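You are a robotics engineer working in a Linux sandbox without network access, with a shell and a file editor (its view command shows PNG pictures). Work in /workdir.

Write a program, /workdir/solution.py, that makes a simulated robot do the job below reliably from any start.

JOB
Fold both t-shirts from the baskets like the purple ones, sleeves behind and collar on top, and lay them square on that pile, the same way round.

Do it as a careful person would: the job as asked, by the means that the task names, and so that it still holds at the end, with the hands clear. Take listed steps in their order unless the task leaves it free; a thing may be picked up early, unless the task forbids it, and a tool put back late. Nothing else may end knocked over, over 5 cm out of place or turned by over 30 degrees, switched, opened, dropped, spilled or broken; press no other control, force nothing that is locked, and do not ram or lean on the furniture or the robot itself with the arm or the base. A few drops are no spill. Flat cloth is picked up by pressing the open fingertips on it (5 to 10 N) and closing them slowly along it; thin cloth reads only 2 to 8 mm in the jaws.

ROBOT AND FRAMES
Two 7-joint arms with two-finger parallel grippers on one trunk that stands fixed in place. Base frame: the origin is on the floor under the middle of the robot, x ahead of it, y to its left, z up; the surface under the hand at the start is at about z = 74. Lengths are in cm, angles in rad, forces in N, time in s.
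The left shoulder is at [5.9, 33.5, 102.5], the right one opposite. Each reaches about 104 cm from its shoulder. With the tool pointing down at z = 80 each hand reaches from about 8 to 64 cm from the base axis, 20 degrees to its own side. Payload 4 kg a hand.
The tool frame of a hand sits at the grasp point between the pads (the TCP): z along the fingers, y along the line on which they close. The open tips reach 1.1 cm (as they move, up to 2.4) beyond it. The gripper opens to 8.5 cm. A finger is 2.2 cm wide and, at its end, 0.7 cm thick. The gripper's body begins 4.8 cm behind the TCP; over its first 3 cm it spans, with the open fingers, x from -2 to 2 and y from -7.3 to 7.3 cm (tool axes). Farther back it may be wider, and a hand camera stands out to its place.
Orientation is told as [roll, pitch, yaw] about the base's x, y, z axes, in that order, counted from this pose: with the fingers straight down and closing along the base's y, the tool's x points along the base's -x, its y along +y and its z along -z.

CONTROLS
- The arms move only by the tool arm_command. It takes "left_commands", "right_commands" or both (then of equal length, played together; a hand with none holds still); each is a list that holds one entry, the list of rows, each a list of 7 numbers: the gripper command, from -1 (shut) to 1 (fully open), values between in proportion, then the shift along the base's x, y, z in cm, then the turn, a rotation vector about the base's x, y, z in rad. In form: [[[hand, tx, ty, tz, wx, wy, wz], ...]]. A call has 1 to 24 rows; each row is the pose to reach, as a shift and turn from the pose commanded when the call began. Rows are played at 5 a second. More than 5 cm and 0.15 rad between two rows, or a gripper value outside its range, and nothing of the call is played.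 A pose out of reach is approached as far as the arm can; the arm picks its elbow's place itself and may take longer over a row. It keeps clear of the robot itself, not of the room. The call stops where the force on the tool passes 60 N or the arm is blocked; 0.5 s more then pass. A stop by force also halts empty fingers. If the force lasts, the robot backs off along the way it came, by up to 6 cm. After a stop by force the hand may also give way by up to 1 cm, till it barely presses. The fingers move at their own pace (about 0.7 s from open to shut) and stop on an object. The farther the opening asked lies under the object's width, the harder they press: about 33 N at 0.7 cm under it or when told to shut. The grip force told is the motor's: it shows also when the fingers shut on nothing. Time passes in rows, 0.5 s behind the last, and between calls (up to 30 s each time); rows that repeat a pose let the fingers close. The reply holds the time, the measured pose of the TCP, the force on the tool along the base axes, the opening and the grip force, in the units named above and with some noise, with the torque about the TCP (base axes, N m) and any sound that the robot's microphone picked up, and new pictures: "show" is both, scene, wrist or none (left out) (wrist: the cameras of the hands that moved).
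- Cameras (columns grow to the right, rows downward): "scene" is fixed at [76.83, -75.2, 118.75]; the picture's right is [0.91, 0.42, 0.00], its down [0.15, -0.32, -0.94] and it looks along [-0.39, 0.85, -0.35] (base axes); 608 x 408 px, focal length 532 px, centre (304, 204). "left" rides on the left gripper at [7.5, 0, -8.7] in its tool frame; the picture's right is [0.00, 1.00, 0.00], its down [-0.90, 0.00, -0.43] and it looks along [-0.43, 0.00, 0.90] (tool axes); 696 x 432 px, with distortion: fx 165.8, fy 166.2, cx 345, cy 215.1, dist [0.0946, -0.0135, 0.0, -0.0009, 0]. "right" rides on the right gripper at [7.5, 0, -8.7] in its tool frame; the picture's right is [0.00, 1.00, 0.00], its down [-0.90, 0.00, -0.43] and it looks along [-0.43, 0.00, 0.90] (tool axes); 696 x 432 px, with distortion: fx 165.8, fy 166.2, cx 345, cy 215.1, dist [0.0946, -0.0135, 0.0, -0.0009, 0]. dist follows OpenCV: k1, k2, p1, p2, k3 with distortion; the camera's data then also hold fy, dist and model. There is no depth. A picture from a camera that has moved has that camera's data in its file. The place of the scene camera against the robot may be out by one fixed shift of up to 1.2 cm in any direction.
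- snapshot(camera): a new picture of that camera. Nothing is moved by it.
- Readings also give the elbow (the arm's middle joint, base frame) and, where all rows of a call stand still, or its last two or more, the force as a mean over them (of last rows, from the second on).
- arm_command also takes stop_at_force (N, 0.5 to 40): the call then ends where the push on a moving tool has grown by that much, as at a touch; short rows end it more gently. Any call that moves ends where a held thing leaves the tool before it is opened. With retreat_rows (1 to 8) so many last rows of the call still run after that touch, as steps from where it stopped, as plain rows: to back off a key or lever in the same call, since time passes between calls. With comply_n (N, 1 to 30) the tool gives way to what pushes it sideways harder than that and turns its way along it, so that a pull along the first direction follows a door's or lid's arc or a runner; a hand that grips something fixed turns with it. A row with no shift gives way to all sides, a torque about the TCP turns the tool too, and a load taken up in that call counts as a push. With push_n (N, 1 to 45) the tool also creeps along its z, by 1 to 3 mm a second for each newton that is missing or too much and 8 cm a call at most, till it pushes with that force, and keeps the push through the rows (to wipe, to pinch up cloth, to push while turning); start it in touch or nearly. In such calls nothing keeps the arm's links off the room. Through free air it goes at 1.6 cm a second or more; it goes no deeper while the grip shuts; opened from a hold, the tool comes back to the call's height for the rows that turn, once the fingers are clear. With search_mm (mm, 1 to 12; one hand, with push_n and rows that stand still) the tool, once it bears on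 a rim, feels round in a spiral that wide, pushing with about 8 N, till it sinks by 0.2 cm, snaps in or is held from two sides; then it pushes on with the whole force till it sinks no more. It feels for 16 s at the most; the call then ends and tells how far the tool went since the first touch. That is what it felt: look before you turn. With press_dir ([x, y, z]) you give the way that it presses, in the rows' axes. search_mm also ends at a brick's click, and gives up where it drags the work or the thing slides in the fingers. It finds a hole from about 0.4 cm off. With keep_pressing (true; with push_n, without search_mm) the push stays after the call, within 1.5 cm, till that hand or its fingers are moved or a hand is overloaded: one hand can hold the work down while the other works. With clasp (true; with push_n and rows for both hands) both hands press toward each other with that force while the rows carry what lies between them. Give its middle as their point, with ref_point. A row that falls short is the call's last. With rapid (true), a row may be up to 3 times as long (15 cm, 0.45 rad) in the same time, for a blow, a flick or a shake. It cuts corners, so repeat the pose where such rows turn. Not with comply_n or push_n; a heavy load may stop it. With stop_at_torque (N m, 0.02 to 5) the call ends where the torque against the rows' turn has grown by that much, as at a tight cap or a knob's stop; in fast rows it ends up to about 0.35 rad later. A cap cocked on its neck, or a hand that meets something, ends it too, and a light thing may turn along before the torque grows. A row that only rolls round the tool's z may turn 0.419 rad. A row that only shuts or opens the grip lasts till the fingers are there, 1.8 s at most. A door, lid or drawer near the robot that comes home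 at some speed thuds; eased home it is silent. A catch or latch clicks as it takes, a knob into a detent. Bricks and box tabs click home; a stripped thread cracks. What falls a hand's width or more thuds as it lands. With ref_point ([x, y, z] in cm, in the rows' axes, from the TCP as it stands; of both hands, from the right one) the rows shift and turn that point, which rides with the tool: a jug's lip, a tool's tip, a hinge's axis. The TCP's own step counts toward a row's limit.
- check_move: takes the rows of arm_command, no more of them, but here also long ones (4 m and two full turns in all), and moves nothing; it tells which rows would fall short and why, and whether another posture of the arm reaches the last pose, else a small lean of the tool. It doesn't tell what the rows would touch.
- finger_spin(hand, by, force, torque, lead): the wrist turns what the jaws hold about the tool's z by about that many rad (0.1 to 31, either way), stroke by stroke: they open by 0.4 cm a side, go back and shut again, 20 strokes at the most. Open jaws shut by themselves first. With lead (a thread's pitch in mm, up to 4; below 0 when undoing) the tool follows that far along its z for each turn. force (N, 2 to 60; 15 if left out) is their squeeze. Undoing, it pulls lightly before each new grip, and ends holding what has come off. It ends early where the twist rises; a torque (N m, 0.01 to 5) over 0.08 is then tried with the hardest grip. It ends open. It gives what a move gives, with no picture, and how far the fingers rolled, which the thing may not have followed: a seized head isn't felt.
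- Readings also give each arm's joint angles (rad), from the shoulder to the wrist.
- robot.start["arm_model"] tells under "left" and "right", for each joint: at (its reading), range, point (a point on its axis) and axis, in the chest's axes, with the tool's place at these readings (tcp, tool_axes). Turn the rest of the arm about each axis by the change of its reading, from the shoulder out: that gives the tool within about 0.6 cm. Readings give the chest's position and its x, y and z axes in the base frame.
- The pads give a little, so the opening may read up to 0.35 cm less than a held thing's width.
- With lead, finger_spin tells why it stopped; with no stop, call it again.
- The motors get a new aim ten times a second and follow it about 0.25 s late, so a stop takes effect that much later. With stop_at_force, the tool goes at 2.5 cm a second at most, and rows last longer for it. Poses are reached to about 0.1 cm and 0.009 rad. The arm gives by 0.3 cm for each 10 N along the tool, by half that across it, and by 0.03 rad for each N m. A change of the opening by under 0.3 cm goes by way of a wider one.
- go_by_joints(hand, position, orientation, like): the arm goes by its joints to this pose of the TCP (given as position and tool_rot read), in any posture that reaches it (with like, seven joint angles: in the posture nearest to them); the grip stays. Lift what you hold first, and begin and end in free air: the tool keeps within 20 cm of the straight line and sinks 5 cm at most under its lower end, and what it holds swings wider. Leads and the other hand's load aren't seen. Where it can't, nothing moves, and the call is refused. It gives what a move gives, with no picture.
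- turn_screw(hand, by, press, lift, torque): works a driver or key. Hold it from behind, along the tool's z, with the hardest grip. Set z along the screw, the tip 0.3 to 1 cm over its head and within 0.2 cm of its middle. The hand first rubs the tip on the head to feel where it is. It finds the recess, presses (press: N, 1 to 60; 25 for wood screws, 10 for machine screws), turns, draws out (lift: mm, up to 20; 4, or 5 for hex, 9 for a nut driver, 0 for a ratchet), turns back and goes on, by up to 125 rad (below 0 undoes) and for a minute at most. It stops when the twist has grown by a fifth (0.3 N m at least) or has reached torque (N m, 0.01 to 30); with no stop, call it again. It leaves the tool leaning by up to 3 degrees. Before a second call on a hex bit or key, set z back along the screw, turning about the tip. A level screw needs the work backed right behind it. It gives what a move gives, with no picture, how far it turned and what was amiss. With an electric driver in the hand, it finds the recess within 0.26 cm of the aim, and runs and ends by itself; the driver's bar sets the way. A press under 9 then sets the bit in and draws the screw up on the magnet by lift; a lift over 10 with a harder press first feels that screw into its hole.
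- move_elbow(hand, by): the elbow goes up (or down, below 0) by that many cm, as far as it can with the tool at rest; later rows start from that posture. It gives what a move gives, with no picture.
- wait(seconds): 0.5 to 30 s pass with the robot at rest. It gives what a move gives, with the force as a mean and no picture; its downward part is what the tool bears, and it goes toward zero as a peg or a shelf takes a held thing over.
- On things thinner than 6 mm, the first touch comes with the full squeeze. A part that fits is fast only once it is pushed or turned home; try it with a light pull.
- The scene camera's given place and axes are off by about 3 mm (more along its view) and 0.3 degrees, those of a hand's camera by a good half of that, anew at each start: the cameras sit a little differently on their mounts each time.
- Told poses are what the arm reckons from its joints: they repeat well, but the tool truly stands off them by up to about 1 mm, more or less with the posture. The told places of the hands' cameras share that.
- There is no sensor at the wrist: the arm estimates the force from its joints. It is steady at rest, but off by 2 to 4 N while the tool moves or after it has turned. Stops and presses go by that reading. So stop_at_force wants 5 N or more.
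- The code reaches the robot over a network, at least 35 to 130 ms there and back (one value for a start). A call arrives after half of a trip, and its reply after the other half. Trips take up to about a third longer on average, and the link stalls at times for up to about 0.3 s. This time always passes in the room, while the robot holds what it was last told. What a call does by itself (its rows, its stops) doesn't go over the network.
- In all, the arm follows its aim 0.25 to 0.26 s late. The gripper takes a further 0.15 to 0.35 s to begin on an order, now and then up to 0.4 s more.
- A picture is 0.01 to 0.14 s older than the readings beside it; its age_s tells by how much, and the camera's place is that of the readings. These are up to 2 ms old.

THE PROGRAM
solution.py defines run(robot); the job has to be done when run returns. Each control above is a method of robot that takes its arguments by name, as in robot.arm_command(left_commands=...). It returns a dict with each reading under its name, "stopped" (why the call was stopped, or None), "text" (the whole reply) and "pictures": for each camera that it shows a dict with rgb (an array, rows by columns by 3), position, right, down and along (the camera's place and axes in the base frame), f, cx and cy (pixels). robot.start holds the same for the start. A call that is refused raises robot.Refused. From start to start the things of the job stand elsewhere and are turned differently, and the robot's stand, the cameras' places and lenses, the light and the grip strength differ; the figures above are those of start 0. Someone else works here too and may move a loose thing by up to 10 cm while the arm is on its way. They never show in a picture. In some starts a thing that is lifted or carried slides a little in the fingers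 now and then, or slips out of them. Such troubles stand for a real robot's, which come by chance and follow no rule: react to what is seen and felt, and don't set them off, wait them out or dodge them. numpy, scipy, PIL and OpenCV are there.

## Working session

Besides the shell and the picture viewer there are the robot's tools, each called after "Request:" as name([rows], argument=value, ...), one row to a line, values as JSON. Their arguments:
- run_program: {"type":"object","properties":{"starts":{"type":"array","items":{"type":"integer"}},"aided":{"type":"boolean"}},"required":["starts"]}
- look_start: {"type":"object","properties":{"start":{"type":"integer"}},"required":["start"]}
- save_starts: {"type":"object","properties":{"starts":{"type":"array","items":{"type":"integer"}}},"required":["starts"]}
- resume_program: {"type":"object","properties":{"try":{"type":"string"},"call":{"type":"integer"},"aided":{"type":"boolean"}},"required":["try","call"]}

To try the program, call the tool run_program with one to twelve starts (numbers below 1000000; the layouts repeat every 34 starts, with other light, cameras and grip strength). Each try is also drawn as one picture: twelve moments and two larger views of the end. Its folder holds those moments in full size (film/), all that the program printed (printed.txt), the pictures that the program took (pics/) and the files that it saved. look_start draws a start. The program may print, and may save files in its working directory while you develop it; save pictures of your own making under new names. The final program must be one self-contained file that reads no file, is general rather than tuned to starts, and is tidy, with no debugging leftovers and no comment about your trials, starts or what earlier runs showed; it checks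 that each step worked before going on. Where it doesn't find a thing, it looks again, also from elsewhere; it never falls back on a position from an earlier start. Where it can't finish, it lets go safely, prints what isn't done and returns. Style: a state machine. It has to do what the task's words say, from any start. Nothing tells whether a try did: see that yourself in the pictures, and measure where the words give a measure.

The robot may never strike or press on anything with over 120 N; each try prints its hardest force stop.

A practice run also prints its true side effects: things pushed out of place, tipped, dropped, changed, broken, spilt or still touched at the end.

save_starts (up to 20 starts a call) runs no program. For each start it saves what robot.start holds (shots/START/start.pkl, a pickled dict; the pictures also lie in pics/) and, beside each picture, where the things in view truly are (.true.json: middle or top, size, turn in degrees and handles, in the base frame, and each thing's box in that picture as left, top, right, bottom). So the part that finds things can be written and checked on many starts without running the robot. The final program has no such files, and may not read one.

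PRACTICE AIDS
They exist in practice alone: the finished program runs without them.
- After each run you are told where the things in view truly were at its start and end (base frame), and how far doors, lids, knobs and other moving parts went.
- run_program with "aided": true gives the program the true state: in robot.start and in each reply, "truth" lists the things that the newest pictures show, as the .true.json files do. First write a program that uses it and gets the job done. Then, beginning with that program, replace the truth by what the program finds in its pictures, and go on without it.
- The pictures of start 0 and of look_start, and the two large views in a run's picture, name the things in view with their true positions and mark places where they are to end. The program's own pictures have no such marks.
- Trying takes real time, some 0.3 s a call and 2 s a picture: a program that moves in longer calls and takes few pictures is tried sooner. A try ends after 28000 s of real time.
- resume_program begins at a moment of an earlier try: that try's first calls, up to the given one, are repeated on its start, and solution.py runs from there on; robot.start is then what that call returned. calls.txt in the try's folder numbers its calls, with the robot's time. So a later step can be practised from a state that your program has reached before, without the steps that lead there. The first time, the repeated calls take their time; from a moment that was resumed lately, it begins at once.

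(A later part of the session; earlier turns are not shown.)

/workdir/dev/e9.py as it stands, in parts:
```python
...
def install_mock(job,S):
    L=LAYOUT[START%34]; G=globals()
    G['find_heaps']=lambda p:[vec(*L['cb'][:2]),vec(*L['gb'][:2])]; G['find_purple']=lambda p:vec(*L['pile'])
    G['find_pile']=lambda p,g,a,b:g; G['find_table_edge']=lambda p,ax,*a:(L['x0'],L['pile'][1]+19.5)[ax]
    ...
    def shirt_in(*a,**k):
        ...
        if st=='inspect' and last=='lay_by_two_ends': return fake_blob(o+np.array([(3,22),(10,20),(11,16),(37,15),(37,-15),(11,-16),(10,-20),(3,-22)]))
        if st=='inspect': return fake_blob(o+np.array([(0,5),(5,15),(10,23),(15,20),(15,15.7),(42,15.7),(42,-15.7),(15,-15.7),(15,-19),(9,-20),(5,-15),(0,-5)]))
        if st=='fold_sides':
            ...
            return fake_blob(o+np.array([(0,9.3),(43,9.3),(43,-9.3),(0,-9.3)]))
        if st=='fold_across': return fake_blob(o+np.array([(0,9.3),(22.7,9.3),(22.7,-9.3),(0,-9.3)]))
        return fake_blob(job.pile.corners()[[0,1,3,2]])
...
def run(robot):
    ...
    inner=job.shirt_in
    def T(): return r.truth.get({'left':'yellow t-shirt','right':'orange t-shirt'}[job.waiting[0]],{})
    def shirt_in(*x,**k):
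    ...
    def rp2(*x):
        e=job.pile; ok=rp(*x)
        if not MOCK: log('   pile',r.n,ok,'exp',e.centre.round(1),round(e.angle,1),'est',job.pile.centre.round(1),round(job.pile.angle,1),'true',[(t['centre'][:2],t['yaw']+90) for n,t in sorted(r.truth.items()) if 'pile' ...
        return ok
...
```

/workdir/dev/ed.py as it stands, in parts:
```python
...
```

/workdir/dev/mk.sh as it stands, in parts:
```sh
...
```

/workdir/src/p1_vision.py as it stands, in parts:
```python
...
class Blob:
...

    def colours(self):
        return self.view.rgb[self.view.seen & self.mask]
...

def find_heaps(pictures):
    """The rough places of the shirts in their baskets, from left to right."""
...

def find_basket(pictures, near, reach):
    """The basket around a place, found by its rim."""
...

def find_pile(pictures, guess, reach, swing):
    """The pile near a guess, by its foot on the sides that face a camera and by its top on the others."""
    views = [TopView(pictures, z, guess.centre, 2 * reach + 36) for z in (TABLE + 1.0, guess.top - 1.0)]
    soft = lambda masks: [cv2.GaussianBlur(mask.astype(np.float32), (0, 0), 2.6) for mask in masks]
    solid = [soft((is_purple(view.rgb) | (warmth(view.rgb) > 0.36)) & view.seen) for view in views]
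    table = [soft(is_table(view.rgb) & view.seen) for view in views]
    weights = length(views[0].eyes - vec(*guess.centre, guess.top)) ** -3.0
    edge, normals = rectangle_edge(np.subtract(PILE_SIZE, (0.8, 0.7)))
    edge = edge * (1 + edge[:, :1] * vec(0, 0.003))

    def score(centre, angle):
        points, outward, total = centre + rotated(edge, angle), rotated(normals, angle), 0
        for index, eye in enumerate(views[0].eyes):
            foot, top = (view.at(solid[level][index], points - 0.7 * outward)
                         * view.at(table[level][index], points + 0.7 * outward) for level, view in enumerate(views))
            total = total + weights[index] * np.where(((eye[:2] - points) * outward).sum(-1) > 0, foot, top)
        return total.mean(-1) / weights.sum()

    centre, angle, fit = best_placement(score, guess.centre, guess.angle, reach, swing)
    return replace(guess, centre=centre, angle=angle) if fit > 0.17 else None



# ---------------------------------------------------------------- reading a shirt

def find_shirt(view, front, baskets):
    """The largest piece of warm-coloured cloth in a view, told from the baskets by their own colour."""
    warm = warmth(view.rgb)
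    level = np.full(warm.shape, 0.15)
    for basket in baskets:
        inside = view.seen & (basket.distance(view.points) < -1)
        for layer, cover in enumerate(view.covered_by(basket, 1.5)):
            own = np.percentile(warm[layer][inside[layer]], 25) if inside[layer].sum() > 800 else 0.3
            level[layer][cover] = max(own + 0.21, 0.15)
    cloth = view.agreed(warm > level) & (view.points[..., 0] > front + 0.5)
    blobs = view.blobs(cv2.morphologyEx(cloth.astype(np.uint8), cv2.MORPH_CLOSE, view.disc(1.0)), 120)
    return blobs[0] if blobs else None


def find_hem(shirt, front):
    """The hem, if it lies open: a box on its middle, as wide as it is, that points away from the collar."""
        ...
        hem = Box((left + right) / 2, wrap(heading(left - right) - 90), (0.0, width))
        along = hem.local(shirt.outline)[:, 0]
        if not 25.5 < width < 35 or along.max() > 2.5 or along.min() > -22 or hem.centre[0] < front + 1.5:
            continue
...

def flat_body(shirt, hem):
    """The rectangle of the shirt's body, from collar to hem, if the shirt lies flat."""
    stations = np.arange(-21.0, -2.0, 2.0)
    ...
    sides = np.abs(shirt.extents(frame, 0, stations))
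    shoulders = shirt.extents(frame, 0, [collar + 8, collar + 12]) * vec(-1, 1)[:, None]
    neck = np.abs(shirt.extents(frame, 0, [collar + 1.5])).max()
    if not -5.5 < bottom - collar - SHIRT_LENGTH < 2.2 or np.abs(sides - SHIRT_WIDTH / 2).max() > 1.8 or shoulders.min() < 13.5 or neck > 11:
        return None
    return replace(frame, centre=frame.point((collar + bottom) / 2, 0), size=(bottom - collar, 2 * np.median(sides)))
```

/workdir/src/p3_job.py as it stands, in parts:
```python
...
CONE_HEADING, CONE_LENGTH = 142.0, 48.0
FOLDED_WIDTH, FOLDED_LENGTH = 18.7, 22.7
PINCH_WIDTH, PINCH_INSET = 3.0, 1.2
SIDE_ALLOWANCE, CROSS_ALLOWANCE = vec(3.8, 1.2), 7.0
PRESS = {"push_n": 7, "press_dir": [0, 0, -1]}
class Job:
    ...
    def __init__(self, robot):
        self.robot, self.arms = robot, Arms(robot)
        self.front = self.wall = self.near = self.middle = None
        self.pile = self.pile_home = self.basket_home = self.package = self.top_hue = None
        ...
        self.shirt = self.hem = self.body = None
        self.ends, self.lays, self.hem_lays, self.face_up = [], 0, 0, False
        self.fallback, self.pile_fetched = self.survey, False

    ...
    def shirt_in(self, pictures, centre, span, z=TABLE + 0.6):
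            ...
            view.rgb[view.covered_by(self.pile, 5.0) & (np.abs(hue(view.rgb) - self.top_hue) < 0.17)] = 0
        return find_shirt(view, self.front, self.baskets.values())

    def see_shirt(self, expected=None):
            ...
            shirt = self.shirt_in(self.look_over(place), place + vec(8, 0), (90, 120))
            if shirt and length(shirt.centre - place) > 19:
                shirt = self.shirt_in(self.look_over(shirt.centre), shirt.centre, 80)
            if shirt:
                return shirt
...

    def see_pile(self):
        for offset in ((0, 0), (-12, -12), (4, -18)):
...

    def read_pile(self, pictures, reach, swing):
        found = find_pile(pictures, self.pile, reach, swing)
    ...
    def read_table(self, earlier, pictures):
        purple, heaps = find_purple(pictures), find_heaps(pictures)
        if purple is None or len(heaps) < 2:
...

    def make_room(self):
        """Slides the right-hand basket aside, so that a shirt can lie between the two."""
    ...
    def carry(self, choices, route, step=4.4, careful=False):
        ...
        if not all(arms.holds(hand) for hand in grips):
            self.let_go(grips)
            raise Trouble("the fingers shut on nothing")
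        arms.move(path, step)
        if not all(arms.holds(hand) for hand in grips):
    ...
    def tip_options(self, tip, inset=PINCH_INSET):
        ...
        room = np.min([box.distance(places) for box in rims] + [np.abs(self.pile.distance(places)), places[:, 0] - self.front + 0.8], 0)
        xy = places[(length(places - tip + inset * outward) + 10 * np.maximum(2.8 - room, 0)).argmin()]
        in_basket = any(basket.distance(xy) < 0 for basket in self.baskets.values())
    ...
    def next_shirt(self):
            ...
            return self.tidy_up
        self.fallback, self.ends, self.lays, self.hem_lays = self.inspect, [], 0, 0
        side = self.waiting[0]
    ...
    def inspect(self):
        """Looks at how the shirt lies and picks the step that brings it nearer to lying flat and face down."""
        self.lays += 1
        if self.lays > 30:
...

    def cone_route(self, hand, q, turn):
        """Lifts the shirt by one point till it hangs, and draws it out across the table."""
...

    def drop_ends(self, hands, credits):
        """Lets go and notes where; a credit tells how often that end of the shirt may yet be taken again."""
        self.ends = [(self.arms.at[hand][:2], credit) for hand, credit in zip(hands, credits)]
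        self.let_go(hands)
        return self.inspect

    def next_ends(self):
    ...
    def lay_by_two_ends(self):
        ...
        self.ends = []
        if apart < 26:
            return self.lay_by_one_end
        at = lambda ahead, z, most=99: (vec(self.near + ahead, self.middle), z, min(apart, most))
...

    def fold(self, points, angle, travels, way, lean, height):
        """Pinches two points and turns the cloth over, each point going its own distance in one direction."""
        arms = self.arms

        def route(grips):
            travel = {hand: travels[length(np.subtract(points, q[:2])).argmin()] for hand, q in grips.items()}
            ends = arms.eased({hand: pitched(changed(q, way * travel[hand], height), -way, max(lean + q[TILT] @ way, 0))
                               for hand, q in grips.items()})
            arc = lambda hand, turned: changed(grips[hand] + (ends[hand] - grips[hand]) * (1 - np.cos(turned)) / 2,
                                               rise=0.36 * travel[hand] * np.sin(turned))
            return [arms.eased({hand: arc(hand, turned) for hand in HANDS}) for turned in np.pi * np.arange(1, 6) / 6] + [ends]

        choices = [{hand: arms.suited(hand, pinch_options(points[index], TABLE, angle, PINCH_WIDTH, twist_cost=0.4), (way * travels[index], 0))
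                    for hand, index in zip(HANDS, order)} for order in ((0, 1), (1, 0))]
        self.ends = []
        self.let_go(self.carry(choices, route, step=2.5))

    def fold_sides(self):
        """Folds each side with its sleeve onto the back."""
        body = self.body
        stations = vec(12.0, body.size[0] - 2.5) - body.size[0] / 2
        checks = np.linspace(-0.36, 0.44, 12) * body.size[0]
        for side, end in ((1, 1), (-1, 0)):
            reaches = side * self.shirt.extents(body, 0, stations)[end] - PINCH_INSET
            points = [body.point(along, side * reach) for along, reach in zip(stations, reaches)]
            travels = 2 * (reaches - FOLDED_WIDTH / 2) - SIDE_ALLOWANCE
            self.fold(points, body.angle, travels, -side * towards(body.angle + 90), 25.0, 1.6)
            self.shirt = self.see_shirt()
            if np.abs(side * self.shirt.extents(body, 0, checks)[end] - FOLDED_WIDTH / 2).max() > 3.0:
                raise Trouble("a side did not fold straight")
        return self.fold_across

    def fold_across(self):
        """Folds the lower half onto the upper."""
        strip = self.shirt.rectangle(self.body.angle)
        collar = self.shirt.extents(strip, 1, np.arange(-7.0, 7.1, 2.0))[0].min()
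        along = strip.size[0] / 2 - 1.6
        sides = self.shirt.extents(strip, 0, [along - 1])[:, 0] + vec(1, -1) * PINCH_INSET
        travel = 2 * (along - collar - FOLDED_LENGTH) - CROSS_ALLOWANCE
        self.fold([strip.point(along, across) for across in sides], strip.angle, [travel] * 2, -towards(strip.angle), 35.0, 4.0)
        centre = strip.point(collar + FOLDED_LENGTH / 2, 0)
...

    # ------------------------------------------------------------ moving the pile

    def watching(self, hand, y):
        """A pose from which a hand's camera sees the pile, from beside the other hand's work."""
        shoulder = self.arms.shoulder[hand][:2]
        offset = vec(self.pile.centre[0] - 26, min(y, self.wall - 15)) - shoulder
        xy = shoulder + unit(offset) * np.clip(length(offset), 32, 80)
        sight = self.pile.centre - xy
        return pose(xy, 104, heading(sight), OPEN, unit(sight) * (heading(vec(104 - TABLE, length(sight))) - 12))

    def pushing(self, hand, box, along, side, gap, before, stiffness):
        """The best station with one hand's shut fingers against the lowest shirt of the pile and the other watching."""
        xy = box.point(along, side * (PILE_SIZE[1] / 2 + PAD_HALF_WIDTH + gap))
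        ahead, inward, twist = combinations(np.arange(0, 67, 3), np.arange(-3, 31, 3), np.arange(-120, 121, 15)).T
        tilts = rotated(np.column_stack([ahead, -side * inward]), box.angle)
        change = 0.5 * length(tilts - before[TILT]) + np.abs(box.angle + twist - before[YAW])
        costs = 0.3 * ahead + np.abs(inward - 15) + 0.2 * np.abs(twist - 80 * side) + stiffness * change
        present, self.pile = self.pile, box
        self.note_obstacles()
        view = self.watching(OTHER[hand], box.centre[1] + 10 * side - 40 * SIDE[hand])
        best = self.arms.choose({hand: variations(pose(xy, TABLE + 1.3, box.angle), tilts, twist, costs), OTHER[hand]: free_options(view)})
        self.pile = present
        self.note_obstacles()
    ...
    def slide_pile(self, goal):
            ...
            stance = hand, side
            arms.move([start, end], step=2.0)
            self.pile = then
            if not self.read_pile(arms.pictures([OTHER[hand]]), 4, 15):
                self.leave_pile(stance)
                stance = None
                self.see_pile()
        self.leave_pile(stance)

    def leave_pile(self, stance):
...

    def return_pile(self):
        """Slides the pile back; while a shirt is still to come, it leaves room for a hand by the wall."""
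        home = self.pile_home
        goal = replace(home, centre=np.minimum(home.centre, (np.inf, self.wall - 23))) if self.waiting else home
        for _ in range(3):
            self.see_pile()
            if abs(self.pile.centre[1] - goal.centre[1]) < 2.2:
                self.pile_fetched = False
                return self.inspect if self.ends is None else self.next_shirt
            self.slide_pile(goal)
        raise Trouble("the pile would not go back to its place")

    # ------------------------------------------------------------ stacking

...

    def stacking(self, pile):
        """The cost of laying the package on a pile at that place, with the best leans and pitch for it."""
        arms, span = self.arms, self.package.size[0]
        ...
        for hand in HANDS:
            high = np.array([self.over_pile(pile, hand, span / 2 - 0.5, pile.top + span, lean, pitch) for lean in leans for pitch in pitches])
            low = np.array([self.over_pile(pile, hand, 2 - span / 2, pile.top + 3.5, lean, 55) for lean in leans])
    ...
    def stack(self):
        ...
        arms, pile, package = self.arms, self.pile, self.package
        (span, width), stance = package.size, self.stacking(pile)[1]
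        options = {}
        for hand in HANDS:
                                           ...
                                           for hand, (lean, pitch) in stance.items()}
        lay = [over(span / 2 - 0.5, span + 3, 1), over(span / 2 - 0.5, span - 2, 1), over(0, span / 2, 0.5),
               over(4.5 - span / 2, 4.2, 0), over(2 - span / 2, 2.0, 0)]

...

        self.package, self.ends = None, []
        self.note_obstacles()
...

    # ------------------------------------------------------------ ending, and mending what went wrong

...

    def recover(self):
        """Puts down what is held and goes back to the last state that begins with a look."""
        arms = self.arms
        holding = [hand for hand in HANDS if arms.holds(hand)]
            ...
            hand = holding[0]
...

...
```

```bash
cd /workdir/dev; cat > ed1.py <<'E'
from ed import *
# ---- vision
between(V,'def find_heaps','def find_basket','''def find_heaps(pictures, least_warmth=0.45):
    """The rough places of the shirts in their baskets, from left to right."""
    view = whole_table(pictures, BASKET_TOP)
    strong = ((warmth(view.rgb) > least_warmth) & view.seen).any(0)
    strong = cv2.morphologyEx(strong.astype(np.uint8), cv2.MORPH_OPEN, view.disc(2))
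    strong = cv2.morphologyEx(strong, cv2.MORPH_CLOSE, view.disc(3))
    return sorted((blob.centre for blob in view.blobs(strong, 90)[:2]), key=lambda centre: -centre[1])


def find_baskets(pictures):
    """The two baskets from left to right, each sought around its shirt."""
    for least_warmth in (0.45, 0.38, 0.31, 0.24):
        baskets = [find_basket(pictures, heap, 8) for heap in find_heaps(pictures, least_warmth)]
        if len(baskets) == 2 and all(baskets) and baskets[0].centre[1] - baskets[1].centre[1] > 24:
            return baskets
    return None


''')
between(V,'def find_pile','def find_hem','''def find_pile(pictures, guess, reach, swing):
    """The pile near a guess, by its purple foot on the sides that face a camera and by its top on the others."""
    views = foot, top = [TopView(pictures, z, guess.centre, 2 * reach + 36) for z in (TABLE + 1.0, guess.top - 1.0)]
    soft = lambda masks: [cv2.GaussianBlur(mask.astype(np.float32), (0, 0), 2.6) for mask in masks]
    solid = [soft(view.seen * (is_purple(view.rgb) + 0.4 * (warmth(view.rgb) > 0.36))) for view in views]
    table = [soft(is_table(view.rgb) & view.seen) for view in views]
    edge, normals = rectangle_edge(np.subtract(PILE_SIZE, (0.8, 0.7)))
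    edge = edge * (1 + edge[:, :1] * vec(0, 0.003))

    def score(centre, angle):
        points, outward, fits = centre + rotated(edge, angle), rotated(normals, angle), []
        for index, eye in enumerate(foot.eyes):
            low, high = (view.at(solid[level][index], points - 0.7 * outward)
                         * view.at(table[level][index], points + 0.7 * outward) for level, view in enumerate(views))
            fits.append(np.where(((eye[:2] - points) * outward).sum(-1) > 0, low, high).mean(-1))
        return np.mean(fits, 0)

    centre, angle, fit = best_placement(score, guess.centre, guess.angle, reach, swing)
    return replace(guess, centre=centre, angle=angle) if fit > 0.11 else None


# ---------------------------------------------------------------- reading a shirt

def find_shirt(view, table, baskets):
    """The largest piece of warm-coloured cloth on the table, told from the baskets by their own colour."""
    warm = warmth(view.rgb)
    level = np.where(view.rgb.min(-1) > 165, 0.04, 0.15)
    glaring = (view.rgb.min(-1) > 165) & (warm > -0.1)
    for basket in baskets:
        inside = view.seen & (basket.distance(view.points) < -1)
        for layer, cover in enumerate(view.covered_by(basket, 1.5)):
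            own = np.percentile(warm[layer][inside[layer]], 25) if inside[layer].sum() > 800 else 0.3
            level[layer][cover], glaring[layer][cover] = max(own + 0.21, 0.15), False
    cloth = view.agreed((warm > level) | glaring) & (view.seen & (warm > level)).any(0) & (table.distance(view.points) < 0)
    blobs = view.blobs(cv2.morphologyEx(cloth.astype(np.uint8), cv2.MORPH_CLOSE, view.disc(1.0)), 120)
    return next((blob for blob in blobs if np.percentile(warmth(blob.colours()), 90) > 0.4), None)


''')
sub(V,'''    def colours(self):''','''    def span(self, frame):
        """Where the patch begins and ends along a frame's first axis."""
        along = frame.local(self.outline)[:, 0]
        return along.min(), along.max()

    def colours(self):''')
sub(V,'''        along = hem.local(shirt.outline)[:, 0]
        if not 25.5 < width < 35 or along.max() > 2.5 or along.min() > -22 or hem.centre[0] < front + 1.5:''','''        begin, end = shirt.span(hem)
        if not 25.5 < width < 35 or end > 2.5 or begin > -22 or hem.centre[0] < front + 1.5:''')
sub(V,'''def flat_body(shirt, hem):
    """The rectangle of the shirt's body, from collar to hem, if the shirt lies flat."""''','''def flat_body(shirt, hem, least_sleeve):
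    """The rectangle of the shirt's body, from collar to hem, if it lies flat with its sleeves that far out."""''')
sub(V,'''    if not -5.5 < bottom - collar - SHIRT_LENGTH < 2.2 or np.abs(sides - SHIRT_WIDTH / 2).max() > 1.8 or shoulders.min() < 13.5 or neck > 11:
        return None''','''    if not -5.5 < bottom - collar - SHIRT_LENGTH < 2.2 or np.abs(sides - SHIRT_WIDTH / 2).max() > 1.8:
        return None
    if shoulders.min() < least_sleeve or neck > 11:
        return None''')
sub(V,"[collar + 8, collar + 12]) * vec(-1, 1)[:, None]","[collar + 12]) * vec(-1, 1)[:, None]")
# ---- job
sub(J,'''FOLDED_WIDTH, FOLDED_LENGTH = 18.7, 22.7''','''FOLDED_WIDTHS, FOLDED_LENGTH = vec(18.4, 16.8), 22.7''')
sub(J,'''SIDE_ALLOWANCE, CROSS_ALLOWANCE = vec(3.8, 1.2), 7.0''','''SIDE_ALLOWANCE, CROSS_ALLOWANCE = vec(2.1, 0.5), 2.2''')
sub(J,'''self.front = self.wall = self.near = self.middle = None''','''self.front = self.wall = self.table = self.near = self.middle = None''')
sub(J,'''        self.ends, self.lays, self.hem_lays, self.face_up = [], 0, 0, False
''','''        self.ends, self.face_up = [], False
        self.lays = self.hem_lays = self.misses = self.restarts = 0
''')
sub(J,"return find_shirt(view, self.front, self.baskets.values())","return find_shirt(view, self.table, self.baskets.values())")
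between(J,'    def see_pile','    def read_pile','''    def watching(self, hand, y):
        """A pose from which a hand's camera sees the sides of the pile."""
        shoulder = self.arms.shoulder[hand][:2]
        offset = vec(self.pile.centre[0] - 26, min(y, self.wall - 15)) - shoulder
        xy = shoulder + unit(offset) * np.clip(length(offset), 32, 80)
        sight = self.pile.centre - xy
        return pose(xy, 104, heading(sight), OPEN, unit(sight) * (heading(vec(104 - TABLE, length(sight))) - 12))

    def see_pile(self):
        for left, right in ((24, -24), (12, -36), (-8, -45)):
            y = self.pile.centre[1]
            self.go_to(self.arms.eased({"left": self.watching("left", y + left), "right": self.watching("right", y + right)}))
            if self.read_pile(self.arms.pictures(), 12, 30):
                return
        raise Trouble("the pile was not found")

''')
between(J,'''    def watching(self, hand, y):
        """A pose from which a hand's camera sees the pile, from''','    def pushing','')
between(J,'        purple, heaps = find_purple','    def make_room','''        purple, baskets = find_purple(pictures), find_baskets(pictures)
        if purple is None or baskets is None:
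            return False
        pile = find_pile(pictures, Box(purple, 0.0, PILE_SIZE, PILE_TOP), 8, 45)
        front = find_table_edge(earlier + pictures, 0, -1, (0, -80), (min(basket.centre[0] for basket in baskets) - 8, 110))
        wall = find_table_edge(pictures, 1, 1, (0, purple[1] + 9), (130, purple[1] + 45))
        if any(thing is None for thing in (pile, front, wall)):
            return False
        self.pile, self.front, self.wall, self.baskets = pile, front, wall, dict(zip(HANDS, baskets))
        self.table = Box(vec(front + TABLE_DEPTH / 2 - 2, wall - 103), 0.0, (TABLE_DEPTH - 5, 200))
        self.arms.wall, self.near = wall, np.clip(30, front + 2, front + 6)
        self.middle = baskets[0].corners()[:, 1].min() - 24
        return True

''')
sub(J,'''            self.let_go(grips)
            raise Trouble("the fingers shut on nothing")
        arms.move(path, step)''','''            self.misses += 1
            self.let_go(grips)
            raise Trouble("the fingers shut on nothing")
        self.misses = 0
        arms.move(path, step)''')
sub(J,"xy = places[(length(places - tip + inset * outward)","xy = places[(length(places - tip + (inset + min(self.misses, 4)) * outward)")
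sub(J,"self.fallback, self.ends, self.lays, self.hem_lays = self.inspect, [], 0, 0","self.fallback, self.ends = self.inspect, []\n        self.lays = self.hem_lays = self.restarts = 0")
between(J,'        self.lays += 1','    def cone_route','''        self.fallback, self.lays = self.inspect, self.lays + 1
        if self.lays > 45:
            return self.give_up
        self.shirt = self.see_shirt()
        self.hem = find_hem(self.shirt, self.front)
        if self.hem:
            self.face_up |= self.shirt.shows_print() and self.shirt.span(self.hem)[0] < 7 - SHIRT_LENGTH
            self.body = flat_body(self.shirt, self.hem, 18.3 if self.hem_lays < 3 else 14.0)
            wished = vec(self.near + SHIRT_LENGTH / 2, self.middle)
            if self.body and not self.face_up and abs(self.body.angle) < 9 and length(self.body.centre - wished) < 5:
                return self.fold_sides
            if self.hem_lays < 6:
                return self.lay_by_hem
        self.hem_lays, self.face_up = 0, False
        return self.lay_by_two_ends if self.ends else self.lay_by_one_end

''')
between(J,'    def cone_route','    def drop_ends','''    def hanging_route(self, hand, q, turn):
        """Lifts the shirt by one point till it hangs, and draws it out across the table.

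        While the pile stands in the way, the shirt is set down in front of it instead."""
        end = vec(max(self.front + 7, 34), self.middle + 13)
        top = end - CONE_LENGTH * towards(CONE_HEADING)
        if self.pile_fetched:
            top = end = vec(max(self.front + 16, 36), self.middle)
        at = lambda xy, z, share=1.0: {hand: pose(xy, z, q[YAW] + turn * share)}
        lifted = np.maximum(q[:2], (38, -np.inf))
        wishes = [{hand: changed(q, z=max(q[2], 98))}, at(lifted, 128, 0.2), at((lifted + top) / 2, 128, 0.7), at(top, 124),
                  at(end, TABLE + (7 if self.pile_fetched else 2))]
        return self.arms.through({hand: q}, wishes)

    def lay_by_one_end(self):
        arms, shirt = self.arms, self.shirt
        tips = shirt.tips()
        tip = tips[(length(tips - shirt.centre) - 8 * (tips[:, 0] < self.front + 2) - 0.5 * np.maximum(tips[:, 0] - 85, 0)).argmax()]
        hand = min(HANDS, key=lambda hand: length(tip - arms.shoulder[hand][:2]))
        turn = wrap(CONE_HEADING - heading(shirt.outward(tip)))
        turns = lambda yaw: turn + 360 * np.round((arms.bearing(hand, vec(self.near + 20, self.middle)) - yaw - turn) / 360)
        poses, costs = self.tip_options(tip, 1.6)
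        options = arms.windable(hand, (poses, costs), vec(self.near + 20, self.middle), turns(poses[:, YAW]))
        self.go_to({OTHER[hand]: self.parked(OTHER[hand])})
        self.carry([{hand: options}], lambda grips: self.hanging_route(hand, grips[hand], turns(grips[hand][YAW])), careful=True)
        return self.drop_ends([hand], [2])

''')
sub(J,'''        self.let_go(hands)
        return self.inspect
''','''        self.let_go(hands)
        return self.return_pile if self.pile_fetched else self.inspect
''')
sub(J,"        if apart < 26:\n","        if apart < 30:\n")
between(J,'    def fold(self','    # ------------------------------------------------------------ moving the pile','''    def fold(self, points, angle, travels, way, lean, height):
        """Pinches two points and turns the cloth over, each point going its own distance in one direction."""
        arms = self.arms

        def travel_of(q):
            """Jaws that close across the way of the fold leave a loop, which takes up cloth."""
            loop = np.interp(abs(wrap(q[YAW] + 90 - heading(way), 180)), (8, 52), (0, 4.8))
            return travels[length(np.subtract(points, q[:2])).argmin()] - loop

        def route(grips):
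            travel = {hand: travel_of(q) for hand, q in grips.items()}
            ends = arms.eased({hand: pitched(changed(q, way * travel[hand], height), -way, max(lean + q[TILT] @ way, 0))
                               for hand, q in grips.items()})
            arc = lambda hand, turned: changed(grips[hand] + (ends[hand] - grips[hand]) * (1 - np.cos(turned)) / 2,
                                               rise=0.36 * travel[hand] * np.sin(turned))
            return [arms.eased({hand: arc(hand, turned) for hand in HANDS}) for turned in np.pi * np.arange(1, 6) / 6] + [ends]

        choices = [{hand: arms.suited(hand, pinch_options(points[index], TABLE, angle, PINCH_WIDTH), (way * (travels[index] - 3), 0))
                    for hand, index in zip(HANDS, order)} for order in ((0, 1), (1, 0))]
        self.ends = []
        self.let_go(self.carry(choices, route, step=2.5))

    def leeway(self):
        """How far a measure may be off; a little more is let pass with each new beginning."""
        return min(1.7 + 0.25 * self.restarts, 2.5)

    def fold_sides(self):
        """Folds each side with its sleeve onto the back, a little further at the hem so that it will not show."""
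        body, folds = self.body, FOLDED_WIDTHS / 2 + 0.2
        stations = vec(12.0, body.size[0] - 2.5) - body.size[0] / 2
        for side, end in ((1, 1), (-1, 0)):
            reaches = side * self.shirt.extents(body, 0, stations)[end] - PINCH_INSET
            points = [body.point(along, side * reach) for along, reach in zip(stations, reaches)]
            self.fold(points, body.angle, 2 * (reaches - folds) - SIDE_ALLOWANCE, -side * towards(body.angle + 90), 25.0, 1.6)
            self.shirt = self.see_shirt()
            errors = side * self.shirt.extents(body, 0, stations)[end] - folds
            if np.abs(errors).max() > self.leeway() + 0.7:
                self.restarts += 1
                raise Trouble("a side did not fold where it should")
            folds = folds - 0.6 * errors
        return self.fold_across

    def fold_across(self):
        """Folds the lower half onto the upper."""
        strip = self.shirt.rectangle(self.body.angle)
        collar = self.shirt.extents(strip, 1, np.arange(-7.0, 7.1, 2.0))[0].min()
        along = strip.size[0] / 2 - 1.6
        sides = self.shirt.extents(strip, 0, [along - 1])[:, 0] + vec(1, -1) * PINCH_INSET
        travel = 2 * (along - collar - FOLDED_LENGTH) - CROSS_ALLOWANCE
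        self.fold([strip.point(along, across) for across in sides], strip.angle, [travel] * 2, -towards(strip.angle), 35.0, 4.0)
        self.package = Box(strip.point(collar + FOLDED_LENGTH / 2, 0), strip.angle, PILE_SIZE, TABLE + 4.5)
        return self.check_package

    def check_package(self):
        """Checks that the folded shirt lies face down, square and of the pile's size."""
        self.fallback, place = self.check_package, self.package
        shirt = self.shirt_in(self.look_over(place.centre, TABLE - 8), place.centre, 70, TABLE + 1.2)
        if shirt is None or shirt.shows_print():
            return self.start_over
        package = shirt.rectangle(place.angle)
        misfit = np.abs(np.subtract(package.size, PILE_SIZE) + vec(0.9, 0.4)).max()
        if misfit > self.leeway() or shirt.overhang(package) > self.leeway() or abs(wrap(package.angle - place.angle)) > 25:
            return self.start_over
        self.package = replace(package, top=place.top)
        return self.fetch_pile

    def start_over(self):
        """Clears the table for folding the shirt anew: the shirt comes off the pile's way, the pile goes back."""
        self.fallback, self.package, self.ends = self.start_over, None, []
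        self.restarts += 1
        self.note_obstacles()
        if not self.pile_fetched:
            return self.inspect
        self.shirt = self.see_shirt()
        in_the_way = self.shirt.outline[:, 0].max() > self.pile.corners()[:, 0].min() - 1
        return self.lay_by_one_end if in_the_way else self.return_pile

''')
sub(J,'''        ahead, inward, twist = combinations(np.arange(0, 67, 3), np.arange(-3, 31, 3), np.arange(-120, 121, 15)).T
''','''        ahead, inward, twist = combinations(np.arange(0, 67, 3), np.arange(0, 31, 3), np.arange(-120, 121, 15)).T
''')
sub(J,'''        best = self.arms.choose({hand: variations(pose(xy, TABLE + 1.3, box.angle), tilts, twist, costs), OTHER[hand]: free_options(view)})
''','''        poses, costs = variations(pose(xy, TABLE + 0.45, box.angle), tilts, twist, costs)
        poses[:, 2] += PAD_HALF_WIDTH * np.sin(np.radians(length(tilts)))
        best = self.arms.choose({hand: (poses, costs), OTHER[hand]: free_options(view)})
''')
sub(J,'''            arms.move([start, end], step=2.0)
            self.pile = then
            if not self.read_pile(arms.pictures([OTHER[hand]]), 4, 15):''','''            arms.move([start, end], step=2.0, stop_at_force=25)
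            self.pile = then
            if not self.read_pile(arms.pictures(), 4, 15):''')
sub(J,'''        self.see_pile()
        self.pile_home = self.pile_home or self.pile
''','''        self.see_pile()
        self.pile_home = self.pile_home or self.pile
''')
between(J,'    def return_pile','    # ------------------------------------------------------------ stacking','''    def return_pile(self):
        """Slides the pile back; while a shirt is still to come, it leaves room for a hand by the wall."""
        self.fallback, home = self.return_pile, self.pile_home
        goal = replace(home, centre=np.minimum(home.centre, (np.inf, self.wall - 22))) if self.waiting else home
        for _ in range(3):
            self.see_pile()
            if abs(self.pile.centre[1] - goal.centre[1]) < 2.0:
                self.pile_fetched = False
                return self.inspect if self.lays else self.next_shirt
            self.slide_pile(goal)
        raise Trouble("the pile would not go back to its place")

''')
sub(J,'''    def stacking(self, pile):
        """The cost of laying the package on a pile at that place, with the best leans and pitch for it."""''','''    def stacking(self, pile, beyond=-0.5):
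        """The cost of laying the package on a pile from that far beyond its edge, with the best leans and pitch."""''')
sub(J,"hand, span / 2 - 0.5, pile.top + span, lean, pitch)","hand, span / 2 + beyond, pile.top + span, lean, pitch)")
sub(J,'''        (span, width), stance = package.size, self.stacking(pile)[1]
        options = {}''','''        beyond = min((2.5, 1.5, 0.5, -0.5), key=lambda beyond: self.stacking(pile, beyond)[0] - 4 * beyond)
        (span, width), stance, options = package.size, self.stacking(pile, beyond)[1], {}''')
sub(J,'''        lay = [over(span / 2 - 0.5, span + 3, 1), over(span / 2 - 0.5, span - 2, 1), over(0, span / 2, 0.5),
               over(4.5 - span / 2, 4.2, 0), over(2 - span / 2, 2.0, 0)]''','''        lay = [over(span / 2 + beyond, span + 3, 1), over(span / 2 + beyond, span - 3, 1), over(beyond / 2, span / 2, 0.5),
               over(4.3 - span / 2, 4.2, 0), over(1.6 - span / 2, 2.0, 0)]''')
between(J,'        self.package, self.ends = None, []','    # ------------------------------------------------------------ ending','''        self.fallback = self.check_stack
        arms.obstacles = [box for box in arms.obstacles if box is not package]
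        self.let_go(self.carry([options], route, step=3.0), -2.5 * towards(pile.angle))
        return self.check_stack

    def check_stack(self):
        """Checks that the shirt lies face up and square on the pile, within its edges."""
        pile = self.pile
        shirt = self.shirt_in(self.look_over(pile.centre, pile.top - 8), pile.centre, 70, pile.top + 1.0)
        if shirt is None or pile.distance(shirt.centre) > 0:
            return self.check_package
        laid = shirt.rectangle(pile.angle)
        off_edges = np.abs(np.abs(pile.local(laid.corners())) - np.divide(PILE_SIZE, 2)).max()
        off_size = np.abs(np.subtract(laid.size, PILE_SIZE)).max()
        if not shirt.shows_print() or max(off_edges - 0.5, off_size, shirt.overhang(laid) + 0.5) > self.leeway() + 0.8:
            return self.start_over
        self.pile, self.package = replace(pile, top=pile.top + FOLDED_HEIGHT), None
        self.top_hue, self.lays = np.median(hue(shirt.colours())), 0
        self.waiting.pop(0)
        self.note_obstacles()
        return self.return_pile if self.pile_fetched else self.next_shirt

''')
between(J,'    def recover','    def give_up','''    def recover(self):
        """Puts down what is held and goes back to the last state that begins with a look."""
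        arms = self.arms
        holding = [hand for hand in HANDS if arms.holds(hand)]
        self.ends = []
        if not holding or self.fallback in (self.make_room, self.tidy_up):
            self.let_go(HANDS)
            return self.fallback
        hand, self.package = holding[0], None
        self.let_go([OTHER[hand]])
        self.go_to({OTHER[hand]: self.parked(OTHER[hand])})
        self.fallback = self.start_over
        arms.move(self.hanging_route(hand, arms.at[hand], 0.0))
        return self.drop_ends([hand], [2])

''')
E
python3 ed1.py; cat mock.py | head -60; grep -n "lays" ../src/p3_job.py
```

```text
"""Kinematics-only stand-in for the robot: dry-runs motion code."""
import numpy as np, pickle, json, sys, os, runpy
from scipy.spatial.transform import Rotation as Rot
exec(open('/workdir/dev/lay.py').read())
RT=np.diag([-1.,1.,-1.])
def rv(v):
    a=np.linalg.norm(v)
    if a<1e-12: return np.eye(3)
    k=v/a; K=np.array([[0,-k[2],k[1]],[k[2],0,-k[0]],[-k[1],k[0],0]])
    return np.eye(3)+np.sin(a)*K+(1-np.cos(a))*K@K
class Arm:
    def __init__(s,m,chest):
        s.at=np.array(m['at']); s.pt=np.array(m['point'])+chest; s.ax=np.array(m['axis']); s.ax/=np.linalg.norm(s.ax,axis=1)[:,None]
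        s.rng=np.array(m['range']); s.tcp=np.array(m['tcp'])+chest; s.R=Rot.from_matrix(np.array(m['tool_axes']).T).as_matrix(); s.j=s.at.copy()
    def fk(s,j):
        R=np.eye(3); t=np.zeros(3); P=[]; Z=[]
        for i in range(7):
            P.append(R@s.pt[i]+t); Z.append(R@s.ax[i]); Q=rv(s.ax[i]*(j[i]-s.at[i]))
            t=t+R@(s.pt[i]-Q@s.pt[i]); R=R@Q
        return R@s.tcp+t,R@s.R,np.array(P),np.array(Z)
    def ik(s,p,R,j=None,its=30,pull=0.0):
        j=s.j.copy() if j is None else j.copy()
        for it in range(its):
            c,M,P,Z=s.fk(j); e=np.r_[p-c,30*Rot.from_matrix(R@M.T).as_rotvec()]
            if it>1 and np.linalg.norm(e)<0.02: break
            J=np.vstack([np.cross(Z,c-P).T,30*Z.T]); Ji=J.T@np.linalg.inv(J@J.T+0.5*np.eye(6))
            d=Ji@e
            if it<2: d+=(np.eye(7)-Ji@J)@(-pull*np.array([0,0,1,0,1,0,0])*j)
            d*=min(1,0.3/max(np.abs(d).max(),1e-9)); j=np.clip(j+d,s.rng[:,0],s.rng[:,1])
        c,M,P,Z=s.fk(j)
        return j,np.linalg.norm(p-c),Rot.from_matrix(R@M.T).magnitude()
class Refused(Exception): pass
def segd(a,b,c,d):
    t=np.linspace(0,1,9)[:,None]; X=a+(b-a)*t; Y=c+(d-c)*t
    return np.linalg.norm(X[:,None]-Y[None],axis=2).min()
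class Mock:
    Refused=Refused
    def __init__(s,n):
        s.start=pickle.load(open(f'/workdir/shots/{n%34}/start.pkl','rb')); th={}
        for c in ('scene','right','left'):
            for t in json.load(open(f'/workdir/shots/{n%34}/pics/000_{c}.true.json'))['things']: th[t['name']]=t
        s.th=th; s.start['truth']=list(th.values())
        s.arm={h:Arm(s.start['arm_model'][h],np.array(s.start['chest position'])) for h in ('left','right')}
        s.g={'left':1,'right':1}; s.t=0; s.warn=set(); s.wall=LAYOUT[n%34]['pile'][1]+17; s.n=0; s.W={}; s.J2={}
    def reply(s,stopped=None,text=''):
        r={'time':round(s.t,1),'stopped':stopped,'text':text,'pictures':s.start['pictures'],'truth':s.start['truth']}
        for h,a in s.arm.items():
            p,R,P,Z=a.fk(a.j)
            r.update({h+'_position':p.round(2).tolist(),h+'_tool_rot':Rot.from_matrix(R@RT.T).as_euler('xyz').round(3).tolist(),h+'_ft_force':[0,0,0],
              h+'_gripper_width':round(max(0.4,4.25*(1+s.g[h])),2),h+'_finger_force':20 if s.g[h]<-0.9 else 0,h+'_elbow':P[3].round(1).tolist(),h+'_joint angles':a.j.round(3).tolist()})
        return r
    def segs(s,h):
        p,R,P,Z=s.arm[h].fk(s.arm[h].j)
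        return [(P[1],P[3],5),(P[3],P[5],4.7),(P[5],p-12*R[:,2],4.7),(p-12*R[:,2],p-2*R[:,2],3.5),(p+R@[7.5,0,-8.7],p+R@[5,0,-12],2.2)]
    def check(s):
        L,Rr=s.segs('left'),s.segs('right')
        d=min(segd(a,b,c,e)-r-q for a,b,r in L for c,e,q in Rr)
        if d<2: s.warn.add(f'call {s.n}: arms close')
        w=[max(a[1],b[1])+(r+2 if i<2 else r)-s.wall-3 for i,(a,b,r) in enumerate(L)]
        for h in s.arm:
22:        self.lays = self.hem_lays = self.misses = self.restarts = 0
227:        self.lays = self.hem_lays = self.restarts = 0
234:        self.fallback, self.lays = self.inspect, self.lays + 1
235:        if self.lays > 45:
241:            self.body = flat_body(self.shirt, self.hem, 18.3 if self.hem_lays < 3 else 14.0)
245:            if self.hem_lays < 6:
247:        self.hem_lays, self.face_up = 0, False
332:        """Hangs the shirt from its hem and lays it flat; if the hands would have to cross, a quarter turn comes first."""
348:        self.hem_lays, self.face_up = self.hem_lays + 1, False
512:                return self.inspect if self.lays else self.next_shirt
545:        """Lifts the package by its fold and lays it on the pile, collar first, which turns it face up."""
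580:        self.top_hue, self.lays = np.median(hue(shirt.colours())), 0
```

```bash
cd /workdir/dev; cat > ed2.py <<'E'
from ed import *
sub(J,'''            if shirt and length(shirt.centre - place) > 19:
                shirt = self.shirt_in(self.look_over(shirt.centre), shirt.centre, 80)
''','''            if shirt and self.pile.distance(shirt.centre) < 0:
                shirt = self.shirt_in(self.look_over(shirt.centre), shirt.centre, 80, self.pile.top + 1.0)
            elif shirt and length(shirt.centre - place) > 19:
                shirt = self.shirt_in(self.look_over(shirt.centre), shirt.centre, 80)
''')
E9='/workdir/dev/e9.py'
sub(E9,"G['find_heaps']=lambda p:[vec(*L['cb'][:2]),vec(*L['gb'][:2])]","G['find_heaps']=lambda p,*a:[vec(*L['cb'][:2]),vec(*L['gb'][:2])]; Blob.shows_print=lambda b:S['cur']=='check_stack'")
sub(E9,"if st=='fold_across': return","if st=='check_package': return")
sub(E9,"(0,9.3),(22.7,9.3),(22.7,-9.3),(0,-9.3)","(0,9.3),(21.7,9.3),(21.7,-9.3),(0,-9.3)")
sub(E9,"(15,-19),(9,-20)","(15,-20),(9,-21)")
sub(E9,"def T(): return r.truth.get({'left':'yellow t-shirt','right':'orange t-shirt'}[job.waiting[0]],{})","def T(): return r.truth.get({'left':'yellow t-shirt','right':'orange t-shirt'}[job.waiting[0]],{}) if job.waiting else {}")
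sub(E9,"log('   pile',r.n,ok,","log('   pile',r.n,ok,'top',round(e.top,1),")
E
python3 ed2.py; cat > x2.py <<'E'

DEV.update(shirts=2,limit=5200,lays=16,troubles=9)
def snap(r,name,cams=('scene',)):
    if MOCK: return
    for c in cams:
        p=r.r.snapshot(camera=c); r.keep(p); r.n+=1; r.rec.append((r.n,'snapshot',{'camera':c},{x:y for x,y in p.items() if x!='pictures'})); p=p['pictures'][c]
        cv2.imwrite(f's_{name}_{c}.png',np.asarray(p['rgb'])[:,:,::-1]); pickle.dump({k:v for k,v in p.items() if k!='rgb'},open(f's_{name}_{c}.pkl','wb'))
def setup(job,r,S):
    a=job.arms; S['st']=0; cs=job.check_stack
    def check_stack():
        p=job.pile; S['st']+=1; name=('orange','yellow')[len(job.waiting)==2]+' t-shirt'; out=cs()
        log('   TRUTH',[{k:v for k,v in t.items() if k not in('box',)} for n,t in r.truth.items() if 'pile' in n or n==name],'PILE',(p.centre.round(1).tolist(),round(float(p.angle),1),p.top))
        snap(r,f"{S['st']}4",('scene',))
        return out
    job.check_stack=check_stack
E
./mk.sh e9.py x2.py; ./mockall.sh 1 4 12 25; cat /tmp/mock_start4/log.txt | grep '^\[' | awk '{printf "%s ", $1}'
```

```text
4 t 291 calls 127 j2 {16: -0.03, 33: -0.01, 88: -0.03} gbj 6 ['call 100: arms close', 'call 101: arms close', 'call 98: arms close', 'call 99: arms close'] wall {}
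1 t 338 calls 153 j2 {} gbj 6 [] wall {}
12 t 340 calls 153 j2 {33: -0.07, 100: -0.07} gbj 8 [] wall {}
25 t 351 calls 160 j2 {} gbj 11 ['call 133: move_elbow', 'call 54: arms close', 'call 55: arms close'] wall {}
[survey] [make_room] [next_shirt] [lay_by_one_end] [inspect] [lay_by_two_ends] [inspect] [lay_by_hem] [inspect] [fold_sides] [fold_across] [check_package] [fetch_pile] [stack] [check_stack] [next_shirt] [lay_by_one_end] [inspect] [lay_by_two_ends] [inspect] [lay_by_hem] [inspect] [fold_sides] [fold_across] [check_package] [fetch_pile] [stack] [check_stack] [next_shirt] [tidy_up] [end] 
```

```bash
cd /workdir/dev; sed -i 's/   pile (\\d+) (\\w+) exp/   pile (\\d+) (\\w+)(?: top \\S+)? exp/' v16.py; python3 v16.py 2>&1 | head -4; cat > v20.py <<'E'
from v15 import *
ims=[]
for s,k in ((444,1),(444,4),(444,6),(446,2),(446,5),(446,7),(465,1),(465,3),(465,4),(472,2),(442,2),(454,4)):
    d=f'/workdir/runs/016_start{s}'; L=[l for l in looks(d) if l[0]=='inspect'][k]; P=[loadpic(f) for f in L[2]]
    lay=LAYOUT[s%34]; c=np.mean([p['position'][:2] for p in P],0)+vec(-3,0); v=TopView(P,74.6,c,75)
    front,wall=lay['x0'],lay['pile'][1]+20; table=Box(vec(front+33,wall-103),0.,(65,200))
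    cb=Box(vec(*lay['cb'][:2]),lay['cb'][2]+90,BASKET_SIZE,BASKET_TOP); mid=cb.corners()[:,1].min()-24; gb=Box(vec(front+15,min(lay['gb'][1],mid-38)),0.,BASKET_SIZE,BASKET_TOP)
    v.seen&=~v.covered_by(gb,0.5); b=find_shirt(v,table,[cb,gb]); im=img(v)
    if b: poly(im,v,b.outline,(255,0,255))
    label(im,s); ims.append(im)
sheet(ims,6)
E
python3 v20.py
```

```text
0 1 31 0 [-0.69  0.34 -1.02] [0.25 0.3  1.47] [1.2 0.8 4.8]
0 2 16 0 [-0.94  0.    0.81] [0.16 0.45 0.88] [1.2 1.5 2. ]
1 1 19 4 [-0.38  0.31 -0.41] [0.35 0.54 3.52] [1.1 1.7 7.1]
1 2 17 0 [-0.72  0.42  0.47] [0.43 0.76 1.94] [1.7 1.8 4.7]
```

View /workdir/view/a.jpg

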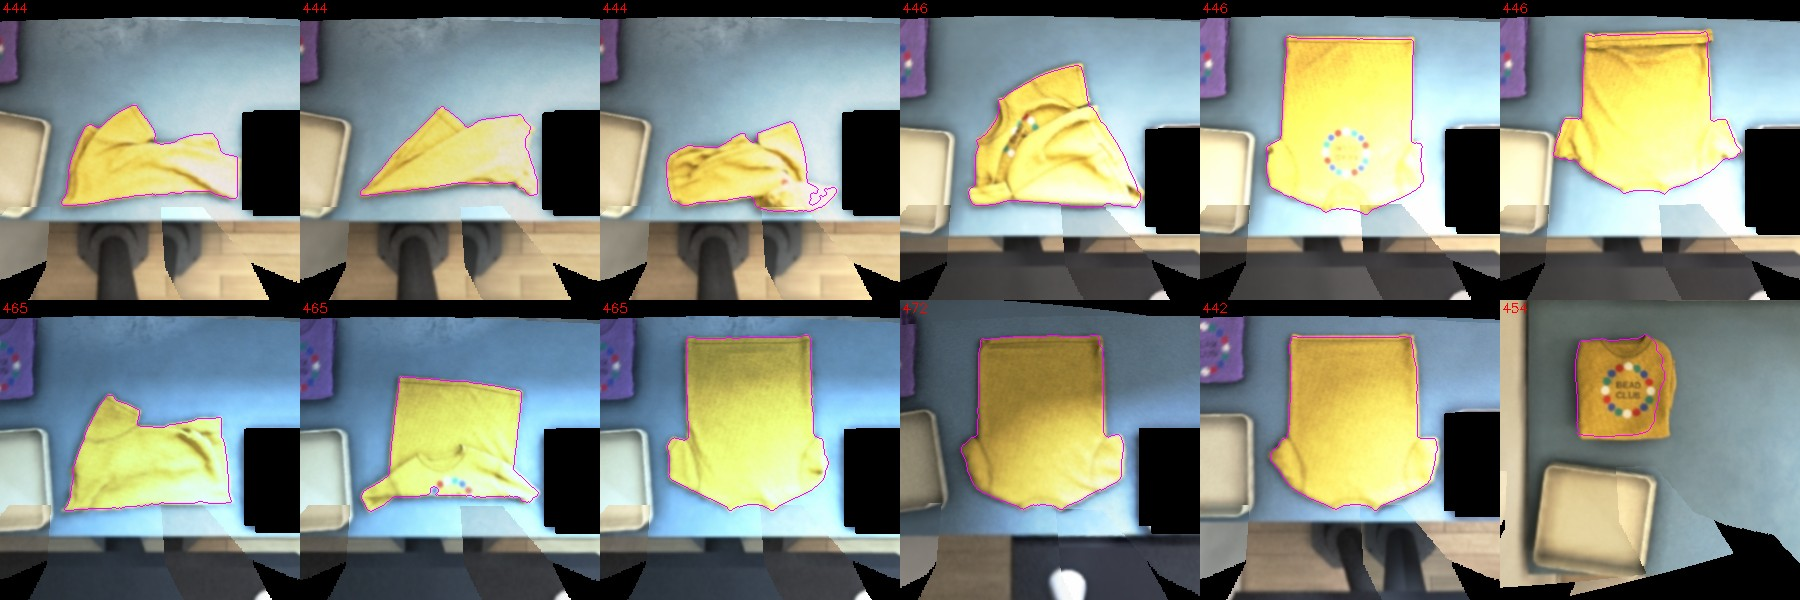

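```bash
cd /workdir/dev; python3 - <<'E'
from ed import *
sub(V,"np.where(view.rgb.min(-1) > 165, 0.04, 0.15)","np.where(view.rgb.min(-1) > 165, 0.08, 0.15)")
E
grep -A6 'fold_sides' /tmp/mock_start4/log.txt | cut -c1-250 | grep -v seen | tail -5; grep -A3 'fold_sides' /tmp/mock_start25/log.txt | cut -c1-250 | head -4; python3 -c "
exec(open('lay.py').read())
for k,l in enumerate(LAYOUT if isinstance(LAYOUT,list) else [LAYOUT[i] for i in range(34)]): print(k,l['x0'],l['pile'],end=' | ')"
```

```text
   grips {'left': [42, -25, 74, 0, -6, 0, 3], 'right': [69, -19, 74, 3, 0, 0, 3]} end {'left': [42, -5, 76, 0, -25, 0, 0], 'right': [69, -7, 76, 8, -22, 1, 0]}
[fold_across] #147 t=235.6 real=32 | [43.0, 6.6, 111.2] F[0, 0, 0] w8.5 | [43.1, -15.3, 111.2] F[0, 0, 0] w8.5
   grips {'left': [71, 4, 74, 12, 0, 0, 3], 'right': [71, -12, 74, 0, 0, 0, 3]} end {'left': [41, 4, 78, 35, 0, 0, 0], 'right': [41, -12, 78, 15, 5, 0, 0]}
[check_package] #153 t=247.0 real=34 | [39.6, 3.7, 87.7] F[0, 0, 0] w3.5 | [40.6, -13.0, 87.8] F[0, 0, 0] w3.5
[fetch_pile] #157 t=250.5 real=35 | [35.3, 6.6, 103.2] F[0, 0, 0] w8.5 | [40.6, -15.4, 104.2] F[0, 0, 0] w8.5
[fold_sides] #51 t=78.5 real=6 | [54.0, 13.2, 111.2] F[0, 0, 0] w8.5 | [54.0, -8.8, 111.2] F[0, 0, 0] w8.5
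   grips {'left': [53, 23, 74, 12, 0, 0, 3], 'right': [80, 17, 75, 38, 7, 10, 3]} end {'left': [53, 2, 76, 33, 30, -3, 0], 'right': [80, 6, 76, 39, 22, 4, 0]}
   grips {'left': [80, -12, 75, 28, -10, -20, 3], 'right': [53, -18, 74, 0, 0, 0, 3]} end {'left': [80, -1, 76, 20, -58, -16, 0], 'right': [53, 2, 76, 0, -19, 0, 0]}
[fold_across] #70 t=106.7 real=12 | [54.0, 13.2, 111.2] F[0, 0, 0] w8.5 | [54.0, -8.8, 111.2] F[0, 0, 0] w8.5
0 39.0 (84.5, 49.5) | 1 39.0 (84.5, 39.5) | 2 44.0 (89.5, 34.5) | 3 44.0 (89.5, 34.5) | 4 24.0 (69.5, 34.5) | 5 34.0 (79.5, 34.5) | 6 44.0 (89.5, 59.5) | 7 19.0 (64.5, 69.5) | 8 44.0 (89.5, 64.5) | 9 39.0 (84.5, 29.5) | 10 44.0 (89.5, 49.5) | 11 24.0 (69.5, 34.5) | 12 29.0 (74.5, 49.5) | 13 39.0 (84.5, 59.5) | 14 39.0 (84.5, 39.5) | 15 19.0 (64.5, 69.5) | 16 34.0 (79.5, 59.5) | 17 44.0 (89.5, 54.5) | 18 49.0 (94.5, 49.5) | 19 39.0 (84.5, 59.5) | 20 39.0 (84.5, 39.5) | 21 44.0 (89.5, 44.5) | 22 24.0 (69.5, 34.5) | 23 24.0 (69.5, 34.5) | 24 34.0 (79.5, 44.5) | 25 39.0 (84.5, 39.5) | 26 34.0 (79.5, 64.5) | 27 44.0 (89.5, 34.5) | 28 34.0 (79.5, 34.5) | 29 29.0 (74.5, 39.5) | 30 19.0 (64.5, 79.5) | 31 24.0 (69.5, 34.5) | 32 44.0 (89.5, 54.5) | 33 24.0 (69.5, 34.5) | 
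```

```bash
cd /workdir/dev; ./mk.sh e9.py x2.py; python3 -m py_compile ../solution.py
```

```text
(no output)
```

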